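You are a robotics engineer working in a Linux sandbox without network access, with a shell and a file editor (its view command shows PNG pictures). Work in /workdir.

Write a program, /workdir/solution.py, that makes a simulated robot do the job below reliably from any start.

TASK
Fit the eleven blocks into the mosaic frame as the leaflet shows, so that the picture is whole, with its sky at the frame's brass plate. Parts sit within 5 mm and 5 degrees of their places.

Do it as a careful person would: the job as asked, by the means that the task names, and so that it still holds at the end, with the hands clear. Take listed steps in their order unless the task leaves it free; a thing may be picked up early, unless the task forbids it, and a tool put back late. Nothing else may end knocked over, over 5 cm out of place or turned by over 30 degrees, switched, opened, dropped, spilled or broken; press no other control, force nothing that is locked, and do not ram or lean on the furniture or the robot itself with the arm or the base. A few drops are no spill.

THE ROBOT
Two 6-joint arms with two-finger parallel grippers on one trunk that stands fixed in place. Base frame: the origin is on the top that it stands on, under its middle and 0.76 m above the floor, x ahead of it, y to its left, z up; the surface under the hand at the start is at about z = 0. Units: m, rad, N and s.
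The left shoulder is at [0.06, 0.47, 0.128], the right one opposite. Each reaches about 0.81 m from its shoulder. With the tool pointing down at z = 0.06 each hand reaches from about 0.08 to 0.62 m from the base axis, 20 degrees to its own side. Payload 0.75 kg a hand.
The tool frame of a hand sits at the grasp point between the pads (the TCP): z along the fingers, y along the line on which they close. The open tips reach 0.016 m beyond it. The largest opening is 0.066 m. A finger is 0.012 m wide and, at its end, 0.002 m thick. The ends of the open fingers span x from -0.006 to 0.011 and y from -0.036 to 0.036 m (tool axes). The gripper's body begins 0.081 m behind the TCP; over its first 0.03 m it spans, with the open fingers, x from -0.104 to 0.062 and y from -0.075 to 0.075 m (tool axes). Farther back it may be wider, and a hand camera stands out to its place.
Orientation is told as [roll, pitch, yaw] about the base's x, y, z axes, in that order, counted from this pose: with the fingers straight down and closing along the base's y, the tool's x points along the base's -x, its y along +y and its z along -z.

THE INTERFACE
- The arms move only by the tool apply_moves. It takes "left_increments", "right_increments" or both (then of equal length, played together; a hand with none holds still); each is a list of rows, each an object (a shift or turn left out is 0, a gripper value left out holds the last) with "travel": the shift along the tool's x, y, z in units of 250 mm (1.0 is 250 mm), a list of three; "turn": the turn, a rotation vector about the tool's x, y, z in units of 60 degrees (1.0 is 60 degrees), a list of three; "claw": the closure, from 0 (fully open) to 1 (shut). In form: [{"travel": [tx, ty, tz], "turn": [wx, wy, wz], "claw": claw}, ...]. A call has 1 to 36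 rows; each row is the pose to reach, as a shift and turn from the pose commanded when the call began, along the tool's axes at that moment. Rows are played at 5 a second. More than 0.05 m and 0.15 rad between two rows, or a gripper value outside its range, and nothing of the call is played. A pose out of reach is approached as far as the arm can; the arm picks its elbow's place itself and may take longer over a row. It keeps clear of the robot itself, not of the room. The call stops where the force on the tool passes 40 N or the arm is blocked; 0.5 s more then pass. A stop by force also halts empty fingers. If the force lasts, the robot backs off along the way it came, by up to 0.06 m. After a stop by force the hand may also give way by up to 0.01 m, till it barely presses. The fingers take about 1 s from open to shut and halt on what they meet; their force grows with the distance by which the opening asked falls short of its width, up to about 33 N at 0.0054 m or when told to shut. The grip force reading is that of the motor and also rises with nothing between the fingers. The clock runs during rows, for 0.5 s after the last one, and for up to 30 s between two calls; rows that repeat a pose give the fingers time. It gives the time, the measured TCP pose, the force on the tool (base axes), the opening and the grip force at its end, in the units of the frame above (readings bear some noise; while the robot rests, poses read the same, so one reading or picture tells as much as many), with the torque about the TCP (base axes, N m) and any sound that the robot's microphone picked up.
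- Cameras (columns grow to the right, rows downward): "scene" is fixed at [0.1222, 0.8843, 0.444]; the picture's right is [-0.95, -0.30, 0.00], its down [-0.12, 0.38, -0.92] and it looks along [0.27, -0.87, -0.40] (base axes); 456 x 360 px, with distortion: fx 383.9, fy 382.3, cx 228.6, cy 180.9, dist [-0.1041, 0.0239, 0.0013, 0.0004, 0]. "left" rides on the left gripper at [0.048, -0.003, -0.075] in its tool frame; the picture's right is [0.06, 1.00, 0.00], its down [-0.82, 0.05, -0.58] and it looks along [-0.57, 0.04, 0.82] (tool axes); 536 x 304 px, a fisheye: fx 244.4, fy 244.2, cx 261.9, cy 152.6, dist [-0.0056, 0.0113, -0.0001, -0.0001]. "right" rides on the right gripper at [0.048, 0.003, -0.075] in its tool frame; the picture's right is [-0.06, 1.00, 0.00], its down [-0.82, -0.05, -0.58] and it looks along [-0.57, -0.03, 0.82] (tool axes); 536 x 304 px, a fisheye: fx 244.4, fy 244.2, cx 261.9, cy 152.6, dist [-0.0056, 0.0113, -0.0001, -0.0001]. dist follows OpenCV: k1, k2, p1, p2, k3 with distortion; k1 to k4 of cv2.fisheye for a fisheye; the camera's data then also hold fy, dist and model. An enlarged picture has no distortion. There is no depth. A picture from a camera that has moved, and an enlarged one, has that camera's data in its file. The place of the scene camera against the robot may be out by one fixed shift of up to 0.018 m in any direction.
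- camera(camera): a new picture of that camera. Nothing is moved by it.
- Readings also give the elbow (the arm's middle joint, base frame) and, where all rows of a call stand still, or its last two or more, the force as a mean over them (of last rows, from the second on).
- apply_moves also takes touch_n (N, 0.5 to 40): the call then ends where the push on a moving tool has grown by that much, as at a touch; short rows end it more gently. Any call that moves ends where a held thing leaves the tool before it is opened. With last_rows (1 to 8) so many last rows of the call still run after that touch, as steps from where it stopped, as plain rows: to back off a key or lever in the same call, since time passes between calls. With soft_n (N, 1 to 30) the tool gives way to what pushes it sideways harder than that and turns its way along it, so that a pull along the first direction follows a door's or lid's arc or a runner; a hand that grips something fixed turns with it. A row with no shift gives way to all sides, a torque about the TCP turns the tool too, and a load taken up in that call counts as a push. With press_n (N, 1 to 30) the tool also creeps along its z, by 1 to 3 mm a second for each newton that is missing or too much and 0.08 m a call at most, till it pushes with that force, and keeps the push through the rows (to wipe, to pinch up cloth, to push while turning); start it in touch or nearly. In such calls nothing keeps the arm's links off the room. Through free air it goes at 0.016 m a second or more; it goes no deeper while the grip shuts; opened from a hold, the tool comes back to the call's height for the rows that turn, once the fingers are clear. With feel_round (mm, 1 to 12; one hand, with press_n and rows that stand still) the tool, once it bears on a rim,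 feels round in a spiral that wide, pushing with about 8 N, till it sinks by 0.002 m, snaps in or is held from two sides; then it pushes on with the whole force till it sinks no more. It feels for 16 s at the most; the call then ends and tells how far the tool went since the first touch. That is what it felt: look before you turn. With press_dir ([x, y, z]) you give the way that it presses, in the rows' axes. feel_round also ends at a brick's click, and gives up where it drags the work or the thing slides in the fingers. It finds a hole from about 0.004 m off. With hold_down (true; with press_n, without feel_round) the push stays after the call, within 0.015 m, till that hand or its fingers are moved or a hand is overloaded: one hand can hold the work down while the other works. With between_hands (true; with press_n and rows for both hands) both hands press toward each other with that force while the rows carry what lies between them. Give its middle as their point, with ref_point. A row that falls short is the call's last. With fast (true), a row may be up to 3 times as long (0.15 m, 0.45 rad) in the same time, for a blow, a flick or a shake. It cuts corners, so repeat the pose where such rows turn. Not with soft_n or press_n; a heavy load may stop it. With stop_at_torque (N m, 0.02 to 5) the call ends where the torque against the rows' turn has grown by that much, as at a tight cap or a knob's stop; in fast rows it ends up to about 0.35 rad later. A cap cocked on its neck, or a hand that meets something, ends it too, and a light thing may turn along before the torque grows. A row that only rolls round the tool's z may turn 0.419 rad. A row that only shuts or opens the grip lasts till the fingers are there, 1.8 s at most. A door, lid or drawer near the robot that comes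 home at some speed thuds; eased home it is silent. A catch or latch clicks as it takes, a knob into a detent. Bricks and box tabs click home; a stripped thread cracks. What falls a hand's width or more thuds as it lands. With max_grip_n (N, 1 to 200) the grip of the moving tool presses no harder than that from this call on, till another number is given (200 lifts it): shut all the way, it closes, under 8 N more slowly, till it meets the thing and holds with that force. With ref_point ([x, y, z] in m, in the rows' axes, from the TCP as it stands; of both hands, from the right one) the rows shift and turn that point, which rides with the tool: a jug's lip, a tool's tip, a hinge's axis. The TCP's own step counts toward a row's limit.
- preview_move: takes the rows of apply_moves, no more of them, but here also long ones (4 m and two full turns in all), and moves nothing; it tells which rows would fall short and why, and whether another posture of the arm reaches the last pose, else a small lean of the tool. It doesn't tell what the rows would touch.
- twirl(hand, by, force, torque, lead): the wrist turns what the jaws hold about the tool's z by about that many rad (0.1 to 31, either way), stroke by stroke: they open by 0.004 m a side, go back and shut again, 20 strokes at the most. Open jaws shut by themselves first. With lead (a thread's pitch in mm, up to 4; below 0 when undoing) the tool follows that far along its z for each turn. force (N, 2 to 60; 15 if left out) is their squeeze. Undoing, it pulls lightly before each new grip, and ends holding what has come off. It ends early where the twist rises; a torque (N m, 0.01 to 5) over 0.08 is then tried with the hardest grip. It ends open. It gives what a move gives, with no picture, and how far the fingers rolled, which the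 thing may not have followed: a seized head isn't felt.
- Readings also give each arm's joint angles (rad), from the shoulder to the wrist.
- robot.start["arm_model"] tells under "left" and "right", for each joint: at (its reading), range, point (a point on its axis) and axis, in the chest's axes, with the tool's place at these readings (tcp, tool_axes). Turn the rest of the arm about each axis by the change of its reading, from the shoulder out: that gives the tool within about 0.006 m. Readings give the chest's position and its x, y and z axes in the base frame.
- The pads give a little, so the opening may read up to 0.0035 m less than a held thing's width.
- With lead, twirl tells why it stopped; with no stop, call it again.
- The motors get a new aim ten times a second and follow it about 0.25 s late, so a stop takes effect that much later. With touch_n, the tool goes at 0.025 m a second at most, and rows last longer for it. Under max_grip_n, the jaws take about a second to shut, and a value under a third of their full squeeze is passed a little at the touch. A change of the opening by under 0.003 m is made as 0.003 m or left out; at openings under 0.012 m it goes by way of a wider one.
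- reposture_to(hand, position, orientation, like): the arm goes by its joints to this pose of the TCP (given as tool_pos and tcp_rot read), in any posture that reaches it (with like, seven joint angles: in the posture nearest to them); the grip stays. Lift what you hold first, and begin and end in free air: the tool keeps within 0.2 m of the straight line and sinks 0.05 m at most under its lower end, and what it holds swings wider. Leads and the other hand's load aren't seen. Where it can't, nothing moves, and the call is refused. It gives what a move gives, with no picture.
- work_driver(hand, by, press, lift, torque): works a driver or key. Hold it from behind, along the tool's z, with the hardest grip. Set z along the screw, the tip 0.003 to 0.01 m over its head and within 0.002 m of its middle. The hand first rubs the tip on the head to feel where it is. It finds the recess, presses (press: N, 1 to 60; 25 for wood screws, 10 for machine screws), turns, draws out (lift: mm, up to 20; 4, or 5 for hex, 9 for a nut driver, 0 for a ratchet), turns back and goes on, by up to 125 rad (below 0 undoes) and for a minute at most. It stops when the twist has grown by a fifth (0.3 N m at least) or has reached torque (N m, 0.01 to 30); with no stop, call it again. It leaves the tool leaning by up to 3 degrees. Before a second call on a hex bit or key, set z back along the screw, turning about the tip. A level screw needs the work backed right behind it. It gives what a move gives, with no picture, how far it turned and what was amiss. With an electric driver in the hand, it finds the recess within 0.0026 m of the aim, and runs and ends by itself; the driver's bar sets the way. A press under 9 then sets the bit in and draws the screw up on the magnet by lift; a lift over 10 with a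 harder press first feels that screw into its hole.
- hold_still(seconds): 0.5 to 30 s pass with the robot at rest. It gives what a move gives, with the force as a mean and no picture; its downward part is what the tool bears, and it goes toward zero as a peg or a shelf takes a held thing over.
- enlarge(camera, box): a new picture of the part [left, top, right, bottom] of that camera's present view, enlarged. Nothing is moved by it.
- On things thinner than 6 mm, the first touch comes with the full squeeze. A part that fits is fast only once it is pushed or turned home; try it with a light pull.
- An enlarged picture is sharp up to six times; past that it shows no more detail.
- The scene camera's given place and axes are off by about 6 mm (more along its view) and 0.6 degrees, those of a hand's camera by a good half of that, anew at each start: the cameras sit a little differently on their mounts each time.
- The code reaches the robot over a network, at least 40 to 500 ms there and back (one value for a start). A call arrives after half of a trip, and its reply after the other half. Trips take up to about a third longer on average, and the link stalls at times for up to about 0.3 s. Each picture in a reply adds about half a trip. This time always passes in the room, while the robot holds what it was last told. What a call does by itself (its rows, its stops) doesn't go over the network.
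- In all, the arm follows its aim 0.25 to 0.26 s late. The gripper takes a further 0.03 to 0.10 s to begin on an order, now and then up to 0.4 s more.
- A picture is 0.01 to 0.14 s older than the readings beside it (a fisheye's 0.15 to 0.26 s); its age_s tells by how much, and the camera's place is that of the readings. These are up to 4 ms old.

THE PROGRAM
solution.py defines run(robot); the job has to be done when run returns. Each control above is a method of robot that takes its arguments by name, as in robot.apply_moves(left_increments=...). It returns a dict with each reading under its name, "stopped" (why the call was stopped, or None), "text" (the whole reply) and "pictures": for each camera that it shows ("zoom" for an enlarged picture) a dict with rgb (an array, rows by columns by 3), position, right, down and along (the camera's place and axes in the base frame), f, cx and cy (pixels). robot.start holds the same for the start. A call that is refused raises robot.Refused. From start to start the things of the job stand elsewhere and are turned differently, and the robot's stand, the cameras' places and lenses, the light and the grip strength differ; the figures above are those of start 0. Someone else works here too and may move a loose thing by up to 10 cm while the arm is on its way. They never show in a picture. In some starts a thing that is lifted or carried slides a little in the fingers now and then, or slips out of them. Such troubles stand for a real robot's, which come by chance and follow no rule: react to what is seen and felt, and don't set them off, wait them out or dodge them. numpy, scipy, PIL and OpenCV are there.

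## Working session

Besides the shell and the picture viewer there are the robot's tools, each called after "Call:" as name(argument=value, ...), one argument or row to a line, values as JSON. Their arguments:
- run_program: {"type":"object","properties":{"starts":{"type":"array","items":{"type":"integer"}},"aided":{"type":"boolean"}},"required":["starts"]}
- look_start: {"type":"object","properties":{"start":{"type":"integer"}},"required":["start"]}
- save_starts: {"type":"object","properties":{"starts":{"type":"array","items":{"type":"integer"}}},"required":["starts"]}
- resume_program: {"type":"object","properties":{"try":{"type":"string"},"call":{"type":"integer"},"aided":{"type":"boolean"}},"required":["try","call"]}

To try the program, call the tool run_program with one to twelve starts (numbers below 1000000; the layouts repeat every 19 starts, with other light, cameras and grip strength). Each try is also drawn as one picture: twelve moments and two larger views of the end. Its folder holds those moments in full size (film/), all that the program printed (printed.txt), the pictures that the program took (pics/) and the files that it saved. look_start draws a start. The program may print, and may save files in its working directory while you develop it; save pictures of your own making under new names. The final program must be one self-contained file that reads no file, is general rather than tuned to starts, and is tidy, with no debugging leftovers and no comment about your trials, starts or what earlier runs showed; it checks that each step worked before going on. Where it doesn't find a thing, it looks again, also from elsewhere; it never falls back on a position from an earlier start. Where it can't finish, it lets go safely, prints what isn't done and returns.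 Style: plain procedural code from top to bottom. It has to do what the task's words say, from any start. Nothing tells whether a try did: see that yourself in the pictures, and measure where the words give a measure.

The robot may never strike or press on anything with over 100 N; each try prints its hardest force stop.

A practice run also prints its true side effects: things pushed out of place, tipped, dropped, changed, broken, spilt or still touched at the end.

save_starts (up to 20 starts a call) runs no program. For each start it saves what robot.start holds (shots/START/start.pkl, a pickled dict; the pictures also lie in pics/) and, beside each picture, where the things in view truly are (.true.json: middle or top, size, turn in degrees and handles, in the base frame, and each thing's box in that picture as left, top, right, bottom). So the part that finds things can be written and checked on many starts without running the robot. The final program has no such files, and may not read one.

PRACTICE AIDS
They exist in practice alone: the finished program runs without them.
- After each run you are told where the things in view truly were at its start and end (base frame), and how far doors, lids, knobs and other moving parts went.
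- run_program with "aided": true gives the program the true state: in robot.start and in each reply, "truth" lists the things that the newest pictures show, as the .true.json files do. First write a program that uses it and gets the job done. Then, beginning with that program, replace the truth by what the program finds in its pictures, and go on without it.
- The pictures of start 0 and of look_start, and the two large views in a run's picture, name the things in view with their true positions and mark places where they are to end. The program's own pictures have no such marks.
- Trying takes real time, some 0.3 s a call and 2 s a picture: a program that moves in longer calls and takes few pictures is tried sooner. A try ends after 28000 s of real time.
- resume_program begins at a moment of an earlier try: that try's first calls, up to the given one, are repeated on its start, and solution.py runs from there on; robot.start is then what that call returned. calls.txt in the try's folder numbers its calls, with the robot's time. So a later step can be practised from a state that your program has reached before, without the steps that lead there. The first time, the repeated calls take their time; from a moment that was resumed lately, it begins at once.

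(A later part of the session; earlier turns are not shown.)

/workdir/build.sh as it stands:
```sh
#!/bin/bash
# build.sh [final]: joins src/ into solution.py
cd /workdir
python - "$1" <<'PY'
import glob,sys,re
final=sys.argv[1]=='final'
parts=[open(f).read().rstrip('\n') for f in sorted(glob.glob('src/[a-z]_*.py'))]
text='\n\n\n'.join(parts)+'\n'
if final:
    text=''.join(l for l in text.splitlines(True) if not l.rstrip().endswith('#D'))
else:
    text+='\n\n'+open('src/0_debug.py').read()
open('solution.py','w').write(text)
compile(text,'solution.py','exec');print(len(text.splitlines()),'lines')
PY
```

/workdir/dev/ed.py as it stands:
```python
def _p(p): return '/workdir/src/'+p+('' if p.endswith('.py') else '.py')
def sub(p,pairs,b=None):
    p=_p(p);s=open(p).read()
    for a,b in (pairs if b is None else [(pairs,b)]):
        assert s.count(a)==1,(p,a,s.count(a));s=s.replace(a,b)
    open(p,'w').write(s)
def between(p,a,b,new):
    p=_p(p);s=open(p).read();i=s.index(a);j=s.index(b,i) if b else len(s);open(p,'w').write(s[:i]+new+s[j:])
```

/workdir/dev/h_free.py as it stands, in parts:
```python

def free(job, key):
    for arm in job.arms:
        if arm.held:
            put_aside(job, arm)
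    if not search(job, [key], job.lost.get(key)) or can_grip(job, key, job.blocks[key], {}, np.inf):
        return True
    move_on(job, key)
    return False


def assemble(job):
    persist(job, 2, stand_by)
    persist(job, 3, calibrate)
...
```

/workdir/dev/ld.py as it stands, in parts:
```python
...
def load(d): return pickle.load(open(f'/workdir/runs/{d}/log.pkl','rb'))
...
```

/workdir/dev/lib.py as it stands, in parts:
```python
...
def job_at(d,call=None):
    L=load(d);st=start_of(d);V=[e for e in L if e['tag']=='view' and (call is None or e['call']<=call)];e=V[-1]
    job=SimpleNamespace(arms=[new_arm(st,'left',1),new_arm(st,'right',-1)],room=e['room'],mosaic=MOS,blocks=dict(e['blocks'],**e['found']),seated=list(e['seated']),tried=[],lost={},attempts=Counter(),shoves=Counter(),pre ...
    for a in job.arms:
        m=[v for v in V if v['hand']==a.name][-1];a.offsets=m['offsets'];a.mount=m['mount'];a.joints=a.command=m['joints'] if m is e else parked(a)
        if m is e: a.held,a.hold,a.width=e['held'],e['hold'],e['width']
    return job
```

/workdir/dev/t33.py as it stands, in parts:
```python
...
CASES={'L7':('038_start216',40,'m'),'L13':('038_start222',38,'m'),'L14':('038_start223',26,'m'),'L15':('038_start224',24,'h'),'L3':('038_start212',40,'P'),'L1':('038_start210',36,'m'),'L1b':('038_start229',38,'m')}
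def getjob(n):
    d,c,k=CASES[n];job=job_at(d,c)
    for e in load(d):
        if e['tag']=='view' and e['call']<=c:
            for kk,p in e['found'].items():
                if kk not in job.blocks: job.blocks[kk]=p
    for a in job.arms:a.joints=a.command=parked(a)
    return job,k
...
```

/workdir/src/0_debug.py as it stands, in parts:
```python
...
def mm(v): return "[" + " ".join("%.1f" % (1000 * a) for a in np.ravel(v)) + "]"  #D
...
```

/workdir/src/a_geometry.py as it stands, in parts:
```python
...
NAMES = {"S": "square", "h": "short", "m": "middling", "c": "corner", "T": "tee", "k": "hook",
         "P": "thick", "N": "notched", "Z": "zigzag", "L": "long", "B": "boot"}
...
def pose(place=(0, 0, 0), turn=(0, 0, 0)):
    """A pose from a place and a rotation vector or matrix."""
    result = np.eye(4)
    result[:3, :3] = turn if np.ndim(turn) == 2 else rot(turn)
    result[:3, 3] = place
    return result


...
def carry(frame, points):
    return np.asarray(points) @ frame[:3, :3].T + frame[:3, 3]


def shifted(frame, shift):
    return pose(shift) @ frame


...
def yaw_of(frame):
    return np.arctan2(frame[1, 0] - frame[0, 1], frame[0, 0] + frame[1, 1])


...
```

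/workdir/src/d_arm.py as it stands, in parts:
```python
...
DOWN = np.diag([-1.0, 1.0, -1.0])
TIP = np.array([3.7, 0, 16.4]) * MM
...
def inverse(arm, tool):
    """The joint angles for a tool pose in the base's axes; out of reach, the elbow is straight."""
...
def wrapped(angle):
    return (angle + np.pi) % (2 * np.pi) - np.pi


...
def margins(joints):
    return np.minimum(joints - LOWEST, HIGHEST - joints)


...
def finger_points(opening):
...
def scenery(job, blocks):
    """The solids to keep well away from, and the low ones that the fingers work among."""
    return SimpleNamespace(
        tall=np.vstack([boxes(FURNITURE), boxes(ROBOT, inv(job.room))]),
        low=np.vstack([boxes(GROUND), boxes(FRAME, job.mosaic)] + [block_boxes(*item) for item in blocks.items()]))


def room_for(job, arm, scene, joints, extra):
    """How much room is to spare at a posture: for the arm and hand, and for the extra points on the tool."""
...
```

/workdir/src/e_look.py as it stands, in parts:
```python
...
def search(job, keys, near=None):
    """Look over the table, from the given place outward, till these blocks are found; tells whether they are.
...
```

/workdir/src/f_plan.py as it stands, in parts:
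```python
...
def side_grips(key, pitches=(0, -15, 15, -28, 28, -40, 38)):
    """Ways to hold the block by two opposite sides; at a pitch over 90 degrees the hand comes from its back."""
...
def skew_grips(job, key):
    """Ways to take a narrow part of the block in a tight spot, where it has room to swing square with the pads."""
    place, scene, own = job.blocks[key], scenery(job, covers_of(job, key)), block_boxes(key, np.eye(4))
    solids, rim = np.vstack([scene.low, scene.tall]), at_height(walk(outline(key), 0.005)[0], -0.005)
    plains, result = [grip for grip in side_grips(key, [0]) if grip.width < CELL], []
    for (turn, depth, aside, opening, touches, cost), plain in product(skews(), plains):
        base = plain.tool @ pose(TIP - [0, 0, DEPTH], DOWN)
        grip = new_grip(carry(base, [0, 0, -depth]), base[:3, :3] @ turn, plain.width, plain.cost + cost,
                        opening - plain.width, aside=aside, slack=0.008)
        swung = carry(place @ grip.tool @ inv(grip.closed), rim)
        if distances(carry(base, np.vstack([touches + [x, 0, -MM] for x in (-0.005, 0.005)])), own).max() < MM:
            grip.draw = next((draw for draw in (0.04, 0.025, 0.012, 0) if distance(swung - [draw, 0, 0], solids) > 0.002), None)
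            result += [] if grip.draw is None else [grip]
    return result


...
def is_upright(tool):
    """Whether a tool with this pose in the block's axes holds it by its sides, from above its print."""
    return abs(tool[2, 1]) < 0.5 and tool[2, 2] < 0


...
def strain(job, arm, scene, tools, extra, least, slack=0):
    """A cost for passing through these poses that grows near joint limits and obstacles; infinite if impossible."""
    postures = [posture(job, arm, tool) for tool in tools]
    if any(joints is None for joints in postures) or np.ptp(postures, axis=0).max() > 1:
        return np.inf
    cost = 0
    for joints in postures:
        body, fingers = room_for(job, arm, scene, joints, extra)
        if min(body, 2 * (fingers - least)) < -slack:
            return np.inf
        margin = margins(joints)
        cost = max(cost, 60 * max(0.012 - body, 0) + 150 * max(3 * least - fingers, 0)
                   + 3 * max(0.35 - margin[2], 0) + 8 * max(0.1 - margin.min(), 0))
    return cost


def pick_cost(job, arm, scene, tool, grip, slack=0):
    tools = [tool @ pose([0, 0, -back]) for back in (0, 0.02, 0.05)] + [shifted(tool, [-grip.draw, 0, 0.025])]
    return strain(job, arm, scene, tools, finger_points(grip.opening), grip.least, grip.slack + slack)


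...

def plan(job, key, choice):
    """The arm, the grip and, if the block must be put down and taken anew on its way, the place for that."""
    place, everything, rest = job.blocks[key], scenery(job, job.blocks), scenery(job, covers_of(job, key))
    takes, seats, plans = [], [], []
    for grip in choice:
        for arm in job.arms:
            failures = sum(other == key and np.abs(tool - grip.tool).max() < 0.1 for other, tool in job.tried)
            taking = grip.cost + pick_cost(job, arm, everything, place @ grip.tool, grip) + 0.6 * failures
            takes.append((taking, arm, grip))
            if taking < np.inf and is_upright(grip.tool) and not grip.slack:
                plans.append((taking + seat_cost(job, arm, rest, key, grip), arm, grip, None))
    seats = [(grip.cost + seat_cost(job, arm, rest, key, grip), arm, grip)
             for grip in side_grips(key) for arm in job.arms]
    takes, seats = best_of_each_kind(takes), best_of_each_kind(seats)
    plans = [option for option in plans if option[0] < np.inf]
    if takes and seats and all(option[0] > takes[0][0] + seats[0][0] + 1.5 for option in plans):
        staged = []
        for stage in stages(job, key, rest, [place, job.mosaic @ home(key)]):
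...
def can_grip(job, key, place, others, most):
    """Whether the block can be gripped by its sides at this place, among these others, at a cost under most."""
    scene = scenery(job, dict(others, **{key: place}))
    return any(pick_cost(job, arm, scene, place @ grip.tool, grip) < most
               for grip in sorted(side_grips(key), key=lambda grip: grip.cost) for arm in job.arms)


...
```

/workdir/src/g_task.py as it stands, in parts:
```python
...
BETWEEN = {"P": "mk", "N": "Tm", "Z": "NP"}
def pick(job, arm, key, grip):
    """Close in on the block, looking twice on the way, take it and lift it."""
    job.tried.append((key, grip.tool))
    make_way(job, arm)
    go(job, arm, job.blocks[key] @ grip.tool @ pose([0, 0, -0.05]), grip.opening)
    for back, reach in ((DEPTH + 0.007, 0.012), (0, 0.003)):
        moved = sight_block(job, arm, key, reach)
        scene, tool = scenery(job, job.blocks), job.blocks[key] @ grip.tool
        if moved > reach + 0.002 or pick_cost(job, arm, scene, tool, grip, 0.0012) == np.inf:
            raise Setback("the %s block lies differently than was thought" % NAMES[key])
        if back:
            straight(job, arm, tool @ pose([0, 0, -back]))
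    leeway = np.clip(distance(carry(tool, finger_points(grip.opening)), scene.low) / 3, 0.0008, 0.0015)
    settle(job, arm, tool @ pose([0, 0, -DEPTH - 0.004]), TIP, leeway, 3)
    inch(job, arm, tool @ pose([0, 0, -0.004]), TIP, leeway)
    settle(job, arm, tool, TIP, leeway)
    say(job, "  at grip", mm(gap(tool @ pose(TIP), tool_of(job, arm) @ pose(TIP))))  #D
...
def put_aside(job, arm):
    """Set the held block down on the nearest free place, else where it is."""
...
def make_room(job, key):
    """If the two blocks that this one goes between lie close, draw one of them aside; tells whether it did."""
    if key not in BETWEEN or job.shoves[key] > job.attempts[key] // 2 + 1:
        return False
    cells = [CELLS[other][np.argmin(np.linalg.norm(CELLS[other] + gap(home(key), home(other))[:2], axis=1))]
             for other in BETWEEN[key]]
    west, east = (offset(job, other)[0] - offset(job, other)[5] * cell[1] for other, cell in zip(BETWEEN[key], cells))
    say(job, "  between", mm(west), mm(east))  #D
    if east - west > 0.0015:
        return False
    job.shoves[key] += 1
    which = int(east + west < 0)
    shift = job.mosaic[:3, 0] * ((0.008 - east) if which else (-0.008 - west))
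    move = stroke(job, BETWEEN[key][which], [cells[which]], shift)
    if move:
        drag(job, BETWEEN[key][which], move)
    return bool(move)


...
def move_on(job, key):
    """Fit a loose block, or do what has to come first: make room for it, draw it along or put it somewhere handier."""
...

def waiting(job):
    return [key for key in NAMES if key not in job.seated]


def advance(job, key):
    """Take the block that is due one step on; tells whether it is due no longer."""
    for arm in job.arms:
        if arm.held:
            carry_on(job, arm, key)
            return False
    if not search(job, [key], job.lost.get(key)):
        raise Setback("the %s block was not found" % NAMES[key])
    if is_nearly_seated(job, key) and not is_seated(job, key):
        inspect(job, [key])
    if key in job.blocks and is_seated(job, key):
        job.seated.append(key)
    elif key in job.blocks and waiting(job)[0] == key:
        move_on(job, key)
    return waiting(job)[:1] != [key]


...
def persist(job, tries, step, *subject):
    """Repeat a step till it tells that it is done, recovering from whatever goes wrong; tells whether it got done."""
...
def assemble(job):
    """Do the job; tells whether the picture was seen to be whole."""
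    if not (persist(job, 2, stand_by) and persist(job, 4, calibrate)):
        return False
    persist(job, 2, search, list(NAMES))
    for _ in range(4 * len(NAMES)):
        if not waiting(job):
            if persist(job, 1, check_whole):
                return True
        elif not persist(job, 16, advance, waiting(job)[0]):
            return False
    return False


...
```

```bash
cd /workdir/dev; grep "calibrated" ../runs/046_start387/say.txt; grep -h "plan m" ../runs/04[45]_start{235,254,311}/say.txt | cut -c1-200; cat > t47.py <<'E'
from t33 import *
CASES.update(X=('046_start387',153,'m'))
job,k=getjob('X');p=job.blocks[k];arm=job.arms[1]
print(mm(p[:3,3]),np.degrees(yaw_of(p)),{o:mm(q[:2,3]) for o,q in job.blocks.items() if o!=k and np.linalg.norm(q[:2,3]-p[:2,3])<.15},mm(arm.offsets))
G=skew_grips(job,k);sc=scenery(job,job.blocks);R=[]
for g in G:
    tool=p@g.tool
    tools=[tool @ pose([0, 0, -back]) for back in (0, 0.02, 0.05)] + [shifted(tool, [-g.draw, 0, 0.025])]
    J=[wrapped(inverse(arm, job.room @ t) - arm.offsets) for t in tools]
    r=np.array([room_for(job,arm,sc,j,finger_points(g.opening)) for j in J])
    R.append((min(r[:,0].min(),2*(r[:,1].min()-g.least)),r,np.min([margins(j) for j in J],0),g))
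R.sort(key=lambda r:-r[0])
for s,r,m,g in R[:25]: print(mm(s),mm(r[:,0]),mm(r[:,1]),m.round(2),mm(carry(g.tool,TIP)),'yaw',round(np.degrees(yaw_of(g.tool @ pose(turn=DOWN)))), "pitch", round(np.degrees(np.arcsin(g.tool[2, 0]))), g.tool[:3, 1].round(2),g.draw)
E
python t47.py
```

```text
14 29s calibrated left [True, True, True] [-11.6 2.2 -2.8 27.5 -19.4 -17.2] [352.5 0.4 -0.1 -0.0 -0.1 1.3]
27 60s calibrated right [True, True, True] [-29.4 -19.9 13.3 70.8 48.9 -2.9] [343.2 -2.2 -0.0 -0.1 -0.1 -15.9]
48 142s plan m right cost 4.27 at [-3.3 -2.3 -8.9] width 0.027 yaw 120 pitch -38 closing [-0.79 -0.55  0.26] open [53.8] draw 0.025 room [-2.8 -0.8] stage [30.0 -300.0 29.0 -0.0 -0.0 -2618.0]
46 127s plan m right cost 4.57 at [-3.3 11.7 -8.9] width 0.027 yaw 120 pitch -38 closing [-0.79 -0.55  0.26] open [53.8] draw 0.025 room [-0.0 -2.0] stage [30.0 -300.0 29.0 -0.0 -0.0 -2618.0]
42 118s plan m right cost 4.54 at [-3.5 5.2 -8.0] width 0.027 yaw 112 pitch -43 closing [-0.85 -0.45  0.26] open [48.8] draw 0.04 room [-7.8 -0.1] stage [30.0 -300.0 29.0 -0.0 -0.0 -2094.4]
[120.1 -277.4 31.1] 176.88084900660678 {'P': '[62.0 -186.3]'} [-27.6 3.9 -23.8 77.8 68.1 -6.6]
[-7.7] [-6.9 2.9 17.6 18.0] [-2.1 7.7 22.4 21.6] [0.41 0.67 0.98 0.88 0.81 0.38] [-3.5 19.2 -8.0] yaw 112 pitch -43 [-0.85 -0.45  0.26] 0.04
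[-8.5] [-7.3 2.5 17.2 17.9] [-2.5 7.3 22.0 21.6] [0.4  0.65 1.01 0.89 0.82 0.38] [-3.5 12.2 -8.0] yaw 112 pitch -43 [-0.85 -0.45  0.26] 0.04
[-8.6] [-8.6 1.0 15.3 26.1] [-1.4 8.2 22.5 21.7] [0.45 0.71 0.95 0.93 0.72 0.43] [-2.9 19.5 -8.2] yaw 113 pitch -38 [-0.85 -0.45  0.26] 0.04
[-9.0] [-9.0 0.6 14.9 26.0] [-1.8 7.8 22.2 21.7] [0.44 0.7  0.97 0.94 0.74 0.43] [-2.9 12.5 -8.2] yaw 113 pitch -38 [-0.85 -0.45  0.26] 0.04
[-9.0] [-7.9 1.8 16.2 14.8] [-2.8 6.8 21.3 21.5] [0.43 0.68 0.97 0.92 0.74 2.37] [-3.6 19.1 -8.3] yaw -68 pitch 39 [ 0.85  0.45 -0.26] 0.04
[-9.2] [-7.7 2.1 16.8 17.9] [-2.9 6.9 21.6 21.6] [0.4  0.64 1.03 0.9  0.83 0.39] [-3.5 5.2 -8.0] yaw 112 pitch -43 [-0.85 -0.45  0.26] 0.04
[-9.4] [-9.4 0.2 14.6 25.9] [-2.2 7.4 21.8 21.7] [0.43 0.69 1.   0.94 0.75 0.43] [-2.9 5.5 -8.2] yaw 113 pitch -38 [-0.85 -0.45  0.26] 0.04
[-9.8] [-9.8 -0.9 12.3 25.2] [1.2 9.6 23.3 21.9] [0.45 0.69 0.97 0.95 0.78 0.31] [-2.5 27.1 -8.6] yaw 103 pitch -38 [-0.89 -0.33  0.31] 0.04
[-9.8] [-9.8 -0.2 14.2 25.9] [-2.6 7.0 21.4 21.7] [0.42 0.67 1.02 0.95 0.76 0.43] [-2.9 -1.5 -8.2] yaw 113 pitch -38 [-0.85 -0.45  0.26] 0.04
[-9.8] [-8.2 1.4 15.8 15.1] [-3.2 6.4 20.9 21.5] [0.42 0.67 0.99 0.93 0.76 2.37] [-3.6 12.1 -8.3] yaw -68 pitch 39 [ 0.85  0.45 -0.26] 0.04
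[-10.0] [-8.0 1.8 16.5 17.8] [-3.3 6.5 21.2 21.6] [0.39 0.63 1.06 0.91 0.85 0.39] [-3.5 -1.8 -8.0] yaw 112 pitch -43 [-0.85 -0.45  0.26] 0.04
[-10.1] [-10.1 -1.3 11.9 25.0] [0.9 9.6 22.9 21.9] [0.44 0.68 1.   0.95 0.8  0.31] [-2.5 20.1 -8.6] yaw 103 pitch -38 [-0.89 -0.33  0.31] 0.04
[-10.2] [-10.2 -0.6 13.8 25.8] [-2.9 6.6 21.0 21.7] [0.41 0.66 1.05 0.96 0.78 0.44] [-2.9 -8.5 -8.2] yaw 113 pitch -38 [-0.85 -0.45  0.26] 0.04
[-10.3] [-10.3 -1.5 11.8 11.4] [-0.2 8.6 21.9 21.7] [0.44 0.66 1.   0.94 0.8  2.48] [-3.3 26.8 -8.8] yaw -77 pitch 39 [ 0.89  0.33 -0.31] 0.04
[-10.5] [-10.5 -1.3 12.6 29.5] [-2.2 7.0 20.9 21.7] [0.48 0.75 0.93 1.   0.63 2.29] [-3.0 19.4 -8.7] yaw -67 pitch 33 [ 0.85  0.45 -0.26] 0.04
[-10.5] [-5.8 4.5 19.8 29.0] [-3.6 6.7 22.0 21.5] [0.45 0.74 0.91 0.9  0.66 0.55] [-3.2 18.7 -7.7] yaw 122 pitch -39 [-0.79 -0.57  0.21] 0.04
[-10.5] [-10.5 -1.7 11.6 25.0] [0.5 9.3 22.6 21.9] [0.43 0.66 1.02 0.96 0.81 0.31] [-2.5 13.1 -8.6] yaw 103 pitch -38 [-0.89 -0.33  0.31] 0.04
[-10.5] [-10.3 -0.7 13.7 29.0] [-3.6 6.0 20.4 21.3] [0.46 0.73 0.94 0.94 0.7  0.62] [-3.1 18.8 -6.4] yaw 123 pitch -39 [-0.8  -0.58  0.16] 0.04
[-10.5] [-10.5 -0.9 13.4 25.8] [-3.3 6.3 20.6 21.7] [0.4  0.65 1.06 0.97 0.79 0.44] [-2.9 -15.5 -8.2] yaw 113 pitch -38 [-0.85 -0.45  0.26] 0.04
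[-10.5] [-8.6 1.0 15.5 16.9] [-3.6 6.1 20.5 21.5] [0.41 0.66 1.02 0.94 0.77 2.36] [-3.6 5.1 -8.3] yaw -68 pitch 39 [ 0.85  0.45 -0.26] 0.04
[-10.7] [-10.7 -1.8 11.4 14.0] [-0.6 8.2 21.5 21.7] [0.43 0.65 1.02 0.95 0.82 2.48] [-3.3 19.8 -8.8] yaw -77 pitch 39 [ 0.89  0.33 -0.31] 0.04
[-10.7] [-10.7 -1.9 11.3 17.2] [0.4 8.5 22.5 21.8] [0.43 0.64 1.01 0.91 0.86 0.27] [-3.0 26.9 -8.4] yaw 102 pitch -42 [-0.89 -0.33  0.31] 0.04
[-10.7] [-8.4 1.4 16.1 17.8] [-3.7 6.1 20.8 21.6] [0.38 0.61 1.04 0.91 0.86 0.39] [-3.5 -8.8 -8.0] yaw 112 pitch -43 [-0.85 -0.45  0.26] 0.04
[-10.9] [-10.9 -1.7 12.2 29.1] [-2.6 6.7 20.5 21.7] [0.47 0.73 0.95 1.   0.65 2.29] [-3.0 12.4 -8.7] yaw -67 pitch 33 [ 0.85  0.45 -0.26] 0.04
[-10.9] [-10.9 -2.1 11.2 24.9] [0.1 8.9 22.2 21.9] [0.42 0.65 1.05 0.97 0.82 0.31] [-2.5 6.1 -8.6] yaw 103 pitch -38 [-0.89 -0.33  0.31] 0.04
```

```bash
cd /workdir/dev; cat > e59.py <<'E'
from ed import *
sub('f_plan','''        if min(body, 2 * (fingers - least)) < -slack:
            return np.inf
        margin = margins(joints)
        cost = max(cost, 60 * max(0.012 - body, 0) + 150 * max(3 * least - fingers, 0)
''','''        lack, margin = max(-body, 2 * (least - fingers), 0), margins(joints)
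        if lack > slack:
            return np.inf
        cost = max(cost, 60 * max(0.012 - body, 0) + 150 * max(3 * least - fingers, 0) + 200 * lack
''')
sub('f_plan','slack=0.008)','slack=0.012)')
sub('f_plan','''if taking < np.inf and is_upright(grip.tool) and not grip.slack:''','''if taking < np.inf and is_upright(grip.tool) and not grip.slack and key == waiting(job)[0]:''')
sub('f_plan','''def plan(job, key, choice):
    """The arm, the grip and, if the block must be put down and taken anew on its way, the place for that."""
''','''def waiting(job):
    return [key for key in NAMES if key not in job.seated]


def plan(job, key, choice):
    """The arm, the grip and, if the block must be put down on its way or is not yet due, the place for that."""
''')
sub('g_task','''def waiting(job):
    return [key for key in NAMES if key not in job.seated]


''','')
sub('g_task','pick_cost(job, arm, scene, tool, grip, 0.0012)','pick_cost(job, arm, scene, tool, grip, 0.0024 + grip.slack / 4)')
sub('g_task','''def advance(job, key):''','''def free(job, key):
    """Bring the block out if it lies tight against the furniture, where the least nudge would shut it in."""
    for arm in job.arms:
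        if arm.held:
            put_aside(job, arm)
    if not search(job, [key], job.lost.get(key)) or can_grip(job, key, job.blocks[key], {}, 1):
        return True
    move_on(job, key)
    return False


def advance(job, key):''')
sub('g_task','''    persist(job, 2, search, list(NAMES))
''','''    persist(job, 2, search, list(NAMES))
    for key in list(job.blocks):
        persist(job, 5, free, key)
''')
E
python e59.py; cat > t48.py <<'E'
from lib import *
def best(job,key):
    place=job.blocks[key];scene=scenery(job,{key:place})
    return min(pick_cost(job, arm, scene, place @ grip.tool, grip) for grip in side_grips(key) for arm in job.arms)
for d in sorted(glob.glob('../runs/046_*')+glob.glob('../runs/038_*')+glob.glob('../runs/045_*')):
    d=os.path.basename(d);L=load(d)
    c=next((e['call'] for e in L if e['tag']=='view' and len(e['blocks'])+len(e['found'])>=11),None)
    if c is None: continue
    job=job_at(d,c)
    print(d,int(d.split('start')[1])%19,' '.join('%s %.2f'%(k,b) for k in job.blocks for b in [best(job,k)] if b>.3))
E
python t48.py
```

```text
038_start209 0 
038_start210 1 m inf
038_start211 2 
038_start212 3 P 0.74
038_start216 7 m inf
038_start222 13 m inf L 0.30
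038_start223 14 m inf
038_start224 15 h inf
038_start229 1 m inf
038_start248 1 m inf
045_start299 14 m inf
045_start300 15 h inf
045_start305 1 m inf
045_start311 7 m inf
045_start317 13 m inf
045_start318 14 m inf
045_start337 14 m inf
045_start356 14 m inf
046_start380 0 
046_start381 1 m inf
046_start382 2 
046_start383 3 P 0.64
046_start384 4 
046_start385 5 
046_start386 6 
046_start387 7 m inf
046_start388 8 
046_start389 9 
046_start390 10 
046_start391 11 
```

```bash
cd /workdir/dev; python - <<'E'
from ed import *
sub('g_task','can_grip(job, key, job.blocks[key], {}, 1)','can_grip(job, key, job.blocks[key], {}, 0.5)')
sub('g_task','if key not in BETWEEN or job.shoves[key]','if key not in BETWEEN or key != waiting(job)[0] or job.shoves[key]')
E
cd ..; ./build.sh; for s in 381:202 382:104 382:291 383:94 383:134 385:110 386:169 388:71 388:240 389:205 389:273 390:283; do echo == $s; awk -v c=${s#*:} '$1>=c-9 && $1<=c+3 && !/inch/' runs/046_start${s%:*}/say.txt | cut -c1-190 | tail -7; done
```

```text
2194 lines
== 381:202
199 333s SEAT m [-2.2 0.5 0.5 -0.2 0.1 -2.2] [0.5]
199 333s SEAT m [-2.2 0.5 0.5 -0.2 0.1 -2.2] [0.5]
199 333s plan c right cost 0.45 at [14.0 -14.0 -8.5] width 0.027 yaw 180 pitch 0 closing [-0. -1.  0.] open [42.0] draw 0 room [76.8 6.5] stage None
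202 340s   sight c 0.3 moved [-11.9 64.2 -6.4 -525.4 879.0 1985.1] off [-81.6 46.8 -2.9] yaw 121.0 tilt 48.7/0
202 340s SETBACK the corner block is not where it was
204 344s found c 0.82 off [2.3 -1.7 -0.3] yaw -0.7 tilt 0.0/0
204 344s plan c right cost 0.45 at [14.0 -14.0 -8.5] width 0.027 yaw 0 pitch 0 closing [0. 1. 0.] open [42.0] draw 0 room [59.5 7.5] stage None
== 382:104
95 193s   sight h 0.83 moved [-1.4 0.8 -0.5 0.8 0.3 5.8] off [-1.4 0.3 -1.0] yaw 0.4 tilt 0.0/0
97 195s   sight h 0.88 moved [0.2 -0.7 0.7 0.4 0.2 -7.3] off [-1.2 -0.4 -0.3] yaw -0.1 tilt 0.1/0
104 203s   at grip [4.1 1.5 7.9 7.9 -0.6 13.1]
104 203s SETBACK the fingers did not get down beside the short block
105 205s plan h right cost 0.63 at [-7.0 0.0 -7.5] width 0.055 yaw 0 pitch 15 closing [0. 1. 0.] open [66.0] draw 0 room [21.6 5.5] stage None
== 382:291
288 450s SEAT T [-0.2 -4.3 1.7 -0.6 -0.1 5.5] [1.8]
288 450s SEAT T [-0.2 -4.3 1.7 -0.6 -0.1 5.5] [1.8]
288 450s plan k right cost 2.75 at [-14.0 28.0 -8.5] width 0.027 yaw 180 pitch 0 closing [-0. -1.  0.] open [42.0] draw 0 room [135.7 7.5] stage [-60.0 -180.0 29.0 0.0 0.0 1570.8]
291 459s   sight k 0.49 moved [8.3 -56.7 -4.4 134.5 -244.2 1497.3] off [-15.5 -15.1 -5.4] yaw 90.6 tilt 14.5/0
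291 459s SETBACK the hook block is not where it was
293 464s found k 0.93 off [-1.7 -2.4 -1.4] yaw -0.3 tilt 0.0/0
293 464s plan k right cost 0.66 at [14.0 -21.0 -8.5] width 0.027 yaw -90 pitch 0 closing [ 1. -0.  0.] open [42.0] draw 0 room [33.1 7.5] stage None
== 383:94
89 191s    load S 0.73 width 0.0541 slid [-0.0 -0.0 0.0 -1.4 -2.0 -1.2] off [-0.0 -1.3 0.3] yaw 0.6 tilt 2.6/3
89 191s    frame 0.63 0.63 0.68 0.3 [0.5 0.6 0.3 4.6 4.9 1.5] moved [0.0 0.5 0.4 -1.4 -0.2 0.0]
89 191s    NOW [3.2 -3.2 2.7 -22.5 -41.7 10.9] off [-0.0 -0.8 0.6] yaw 0.6 tilt 2.7/3
94 198s SETBACK out of the right arm's reach
95 200s SEAT S [-1.9 1.2 1.3 -4.8 -26.8 4.9] [2.2]
95 200s SEAT S [-1.9 1.2 1.3 -4.8 -26.8 4.9] [2.2]
95 200s plan h right cost 0.86 at [-7.0 0.0 -6.5] width 0.055 yaw 0 pitch 28 closing [0. 1. 0.] open [66.0] draw 0 room [30.2 5.5] stage None
== 383:134
128 256s SEAT h [-0.9 0.8 -0.1 0.0 0.0 -7.3] [-0.1]
128 256s plan m right cost 2.38 at [0.0 7.0 -8.5] width 0.027 yaw 90 pitch 0 closing [-1.  0.  0.] open [42.0] draw 0 room [12.5 7.5] stage [30.0 -240.0 29.0 0.0 0.0 3141.6]
132 271s   sight m 0.86 moved [1.5 -5.1 -0.0 -28.4 -4.5 -7.6] off [-2.8 -4.5 1.0] yaw 0.0 tilt 0.0/0
134 274s   sight m 0.76 moved [-50.8 31.0 0.2 0.1 1.2 40.2] off [-1.6 -5.4 1.2] yaw -0.7 tilt 0.0/0
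134 274s SETBACK the middling block lies differently than was thought
135 277s plan m right cost 1.36 at [-0.0 -21.0 -7.5] width 0.027 yaw 90 pitch -15 closing [-1.  0.  0.] open [42.0] draw 0 room [11.7 7.5] stage None
137 280s   sight m 0.76 moved [-1.6 0.7 -0.4 0.0 -0.3 5.3] off [-3.2 -4.7 0.7] yaw -0.4 tilt 0.0/0
== 385:110
106 190s plan h right cost 3.93 at [-7.0 0.0 -5.8] width 0.055 yaw 180 pitch 38 closing [-0. -1.  0.] open [66.0] draw 0 room [12.0 5.5] stage [30.0 -360.0 29.0 -0.0 -0.0 -1570.8]
108 218s   sight h 0.75 moved [-0.8 5.2 2.9 -26.2 9.9 -9.7] off [-2.1 1.0 0.1] yaw 0.8 tilt 13.4/14
110 220s   sight h 0.82 moved [0.8 0.2 0.0 -27.7 -32.5 -25.2] off [-0.9 0.9 0.0] yaw -0.4 tilt 11.9/14
110 220s SETBACK the short block lies differently than was thought
111 222s plan h right cost 2.5 at [-7.0 0.0 -7.5] width 0.055 yaw 180 pitch 15 closing [-0. -1.  0.] open [66.0] draw 0 room [18.0 5.5] stage [0.0 -360.0 29.0 0.0 0.0 -1047.2]
113 226s   sight h 0.85 moved [-1.1 -0.2 -2.0 -60.0 129.3 41.9] off [-3.3 0.1 -2.0] yaw 1.3 tilt 10.2/14
113 226s SETBACK the short block lies differently than was thought
== 386:169
166 263s SEAT m [0.4 0.7 0.1 0.5 0.5 -29.5] [0.1]
166 263s SEAT m [0.4 0.7 0.1 0.5 0.5 -29.5] [0.1]
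166 263s plan c right cost 0.87 at [14.0 -14.0 -7.5] width 0.027 yaw 0 pitch 15 closing [0. 1. 0.] open [42.0] draw 0 room [37.9 7.5] stage None
169 272s   sight c 0.31 moved [52.4 98.6 -10.7 82.0 290.7 -1300.8] off [118.1 68.0 -2.6] yaw -82.9 tilt 7.1/0
169 272s SETBACK the corner block is not where it was
171 276s found c 0.77 off [4.0 -2.9 -1.2] yaw -0.4 tilt 0.0/0
171 276s plan c right cost 0.82 at [14.0 -14.0 -7.5] width 0.027 yaw 180 pitch -15 closing [-0. -1.  0.] open [42.0] draw 0 room [13.8 7.5] stage None
== 388:71
67 138s SEAT S [-0.9 0.7 -0.7 36.3 -20.6 2.0] [0.8]
67 138s plan h right cost 1.41 at [7.0 0.0 -6.5] width 0.055 yaw 0 pitch 28 closing [0. 1. 0.] open [66.0] draw 0 room [11.6 3.3] stage None
69 143s   sight h 0.91 moved [0.8 1.9 -3.0 0.2 0.3 7.7] off [1.6 -1.7 -0.5] yaw 0.2 tilt 0.0/0
71 146s   sight h 0.93 moved [0.2 0.1 -0.1 0.2 0.1 -0.0] off [1.8 -1.6 -0.6] yaw 0.2 tilt 0.0/0
71 146s SETBACK the short block lies differently than was thought
72 148s plan h right cost 1.8 at [7.0 0.0 -5.8] width 0.055 yaw 0 pitch 38 closing [0. 1. 0.] open [66.0] draw 0 room [18.9 5.5] stage None
74 151s   sight h 0.91 moved [-0.2 1.1 0.3 -0.3 -0.8 1.2] off [1.6 -0.5 -0.3] yaw 0.3 tilt 0.1/0
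== 388:240
233 395s    NOW [0.3 4.0 14.7 0.7 8.2 -2.9] off [-5.0 -7.4 0.7] yaw -0.2 tilt 0.5/1
233 395s   rise [2.0]
240 403s    load k 0.85 width 0.0262 slid [-0.0 -0.0 0.0 -1.6 -0.5 -0.6] off [-5.1 -7.3 0.5] yaw 0.1 tilt 0.6/1
240 403s    frame 0.71 0.73 0.19 [0.7 0.5 0.4 3.7 2.7 1.7] moved [0.3 0.2 0.1 -3.6 1.9 0.3]
240 403s    NOW [-2.8 0.1 8.6 -12.3 -6.6 2.7] off [-4.8 -7.1 0.6] yaw 0.2 tilt 0.8/1
240 403s SETBACK the hook block caught on the rim
242 406s    load k 0.89 width 0.0262 slid [0.0 -0.0 -0.0 3.6 -0.9 0.2] off [-4.4 -7.2 0.9] yaw 0.1 tilt 1.0/1
== 389:205
197 335s   sight c 0.85 moved [-6.5 -4.1 1.4 -0.1 -0.4 -3.0] off [-6.1 -3.4 -0.3] yaw 0.2 tilt 0.0/0
199 337s   sight c 0.86 moved [-0.1 -0.0 0.4 0.9 -0.4 -1.0] off [-6.2 -3.4 0.2] yaw 0.1 tilt 0.1/0
202 340s   at grip [-0.2 -0.7 0.0 -24.4 9.8 -5.4]
205 344s    load c 0.86 width 0.0542 slid [-1.8 -0.1 0.1 -2.3 0.5 -1.1] off [-6.5 -3.5 0.2] yaw 0.0 tilt 1.6/1
205 344s SETBACK no clear way for the right arm
207 346s    load c 0.88 width 0.0542 slid [-0.0 -0.0 0.0 -0.8 0.7 -0.4] off [-5.8 -4.1 0.2] yaw -0.4 tilt 1.5/1
== 389:273
264 417s   sight k 0.85 moved [2.9 0.4 -2.0 -2.1 1.3 1.7] off [-2.4 -3.5 -0.5] yaw 0.3 tilt 0.0/0
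266 420s   sight k 0.92 moved [0.0 -0.1 0.5 1.0 -0.1 -0.9] off [-2.4 -3.6 0.0] yaw 0.3 tilt 0.0/0
269 423s   at grip [-0.8 -0.4 1.0 -10.4 2.6 2.0]
272 426s    load k 0.92 width 0.0262 slid [1.1 -0.1 -0.5 -17.4 1.5 6.4] off [-2.4 -4.2 -0.4] yaw -0.0 tilt 0.7/0
273 429s SETBACK the right arm was stopped: stopped in row 12 (right hand): the held thing left the tool; the commanded pose is now the measured one
== 390:283
280 404s    frame 0.73 0.98 0.19 [0.5 0.5 0.1 2.0 2.2 2.4] moved [-0.3 0.3 -0.4 0.2 -0.7 -1.1]
280 404s   sight m 0.87 moved [0.4 -0.0 -0.1 -0.1 -0.2 0.7] off [-3.7 -5.2 -0.2] yaw 0.5 tilt 0.0/0
280 404s plan N left cost 1.95 at [-14.0 -28.0 -7.5] width 0.027 yaw 0 pitch -15 closing [0. 1. 0.] open [42.0] draw 0 room [50.4 6.5] stage None
283 414s   sight N 0.74 moved [19.4 22.3 -0.2 1.3 0.8 12.1] off [-4.8 -0.3 -5.0] yaw -0.4 tilt 0.1/0
283 414s SETBACK the notched block lies differently than was thought
283 414s plan N left cost 1.88 at [-14.0 -28.0 -7.5] width 0.027 yaw 180 pitch 15 closing [-0. -1.  0.] open [42.0] draw 0 room [65.0 6.3] stage None
286 424s   sight N 0.78 moved [-1.5 1.1 -0.7 -1.2 -1.1 1.9] off [-6.3 0.7 -5.7] yaw -0.3 tilt 0.0/0
```

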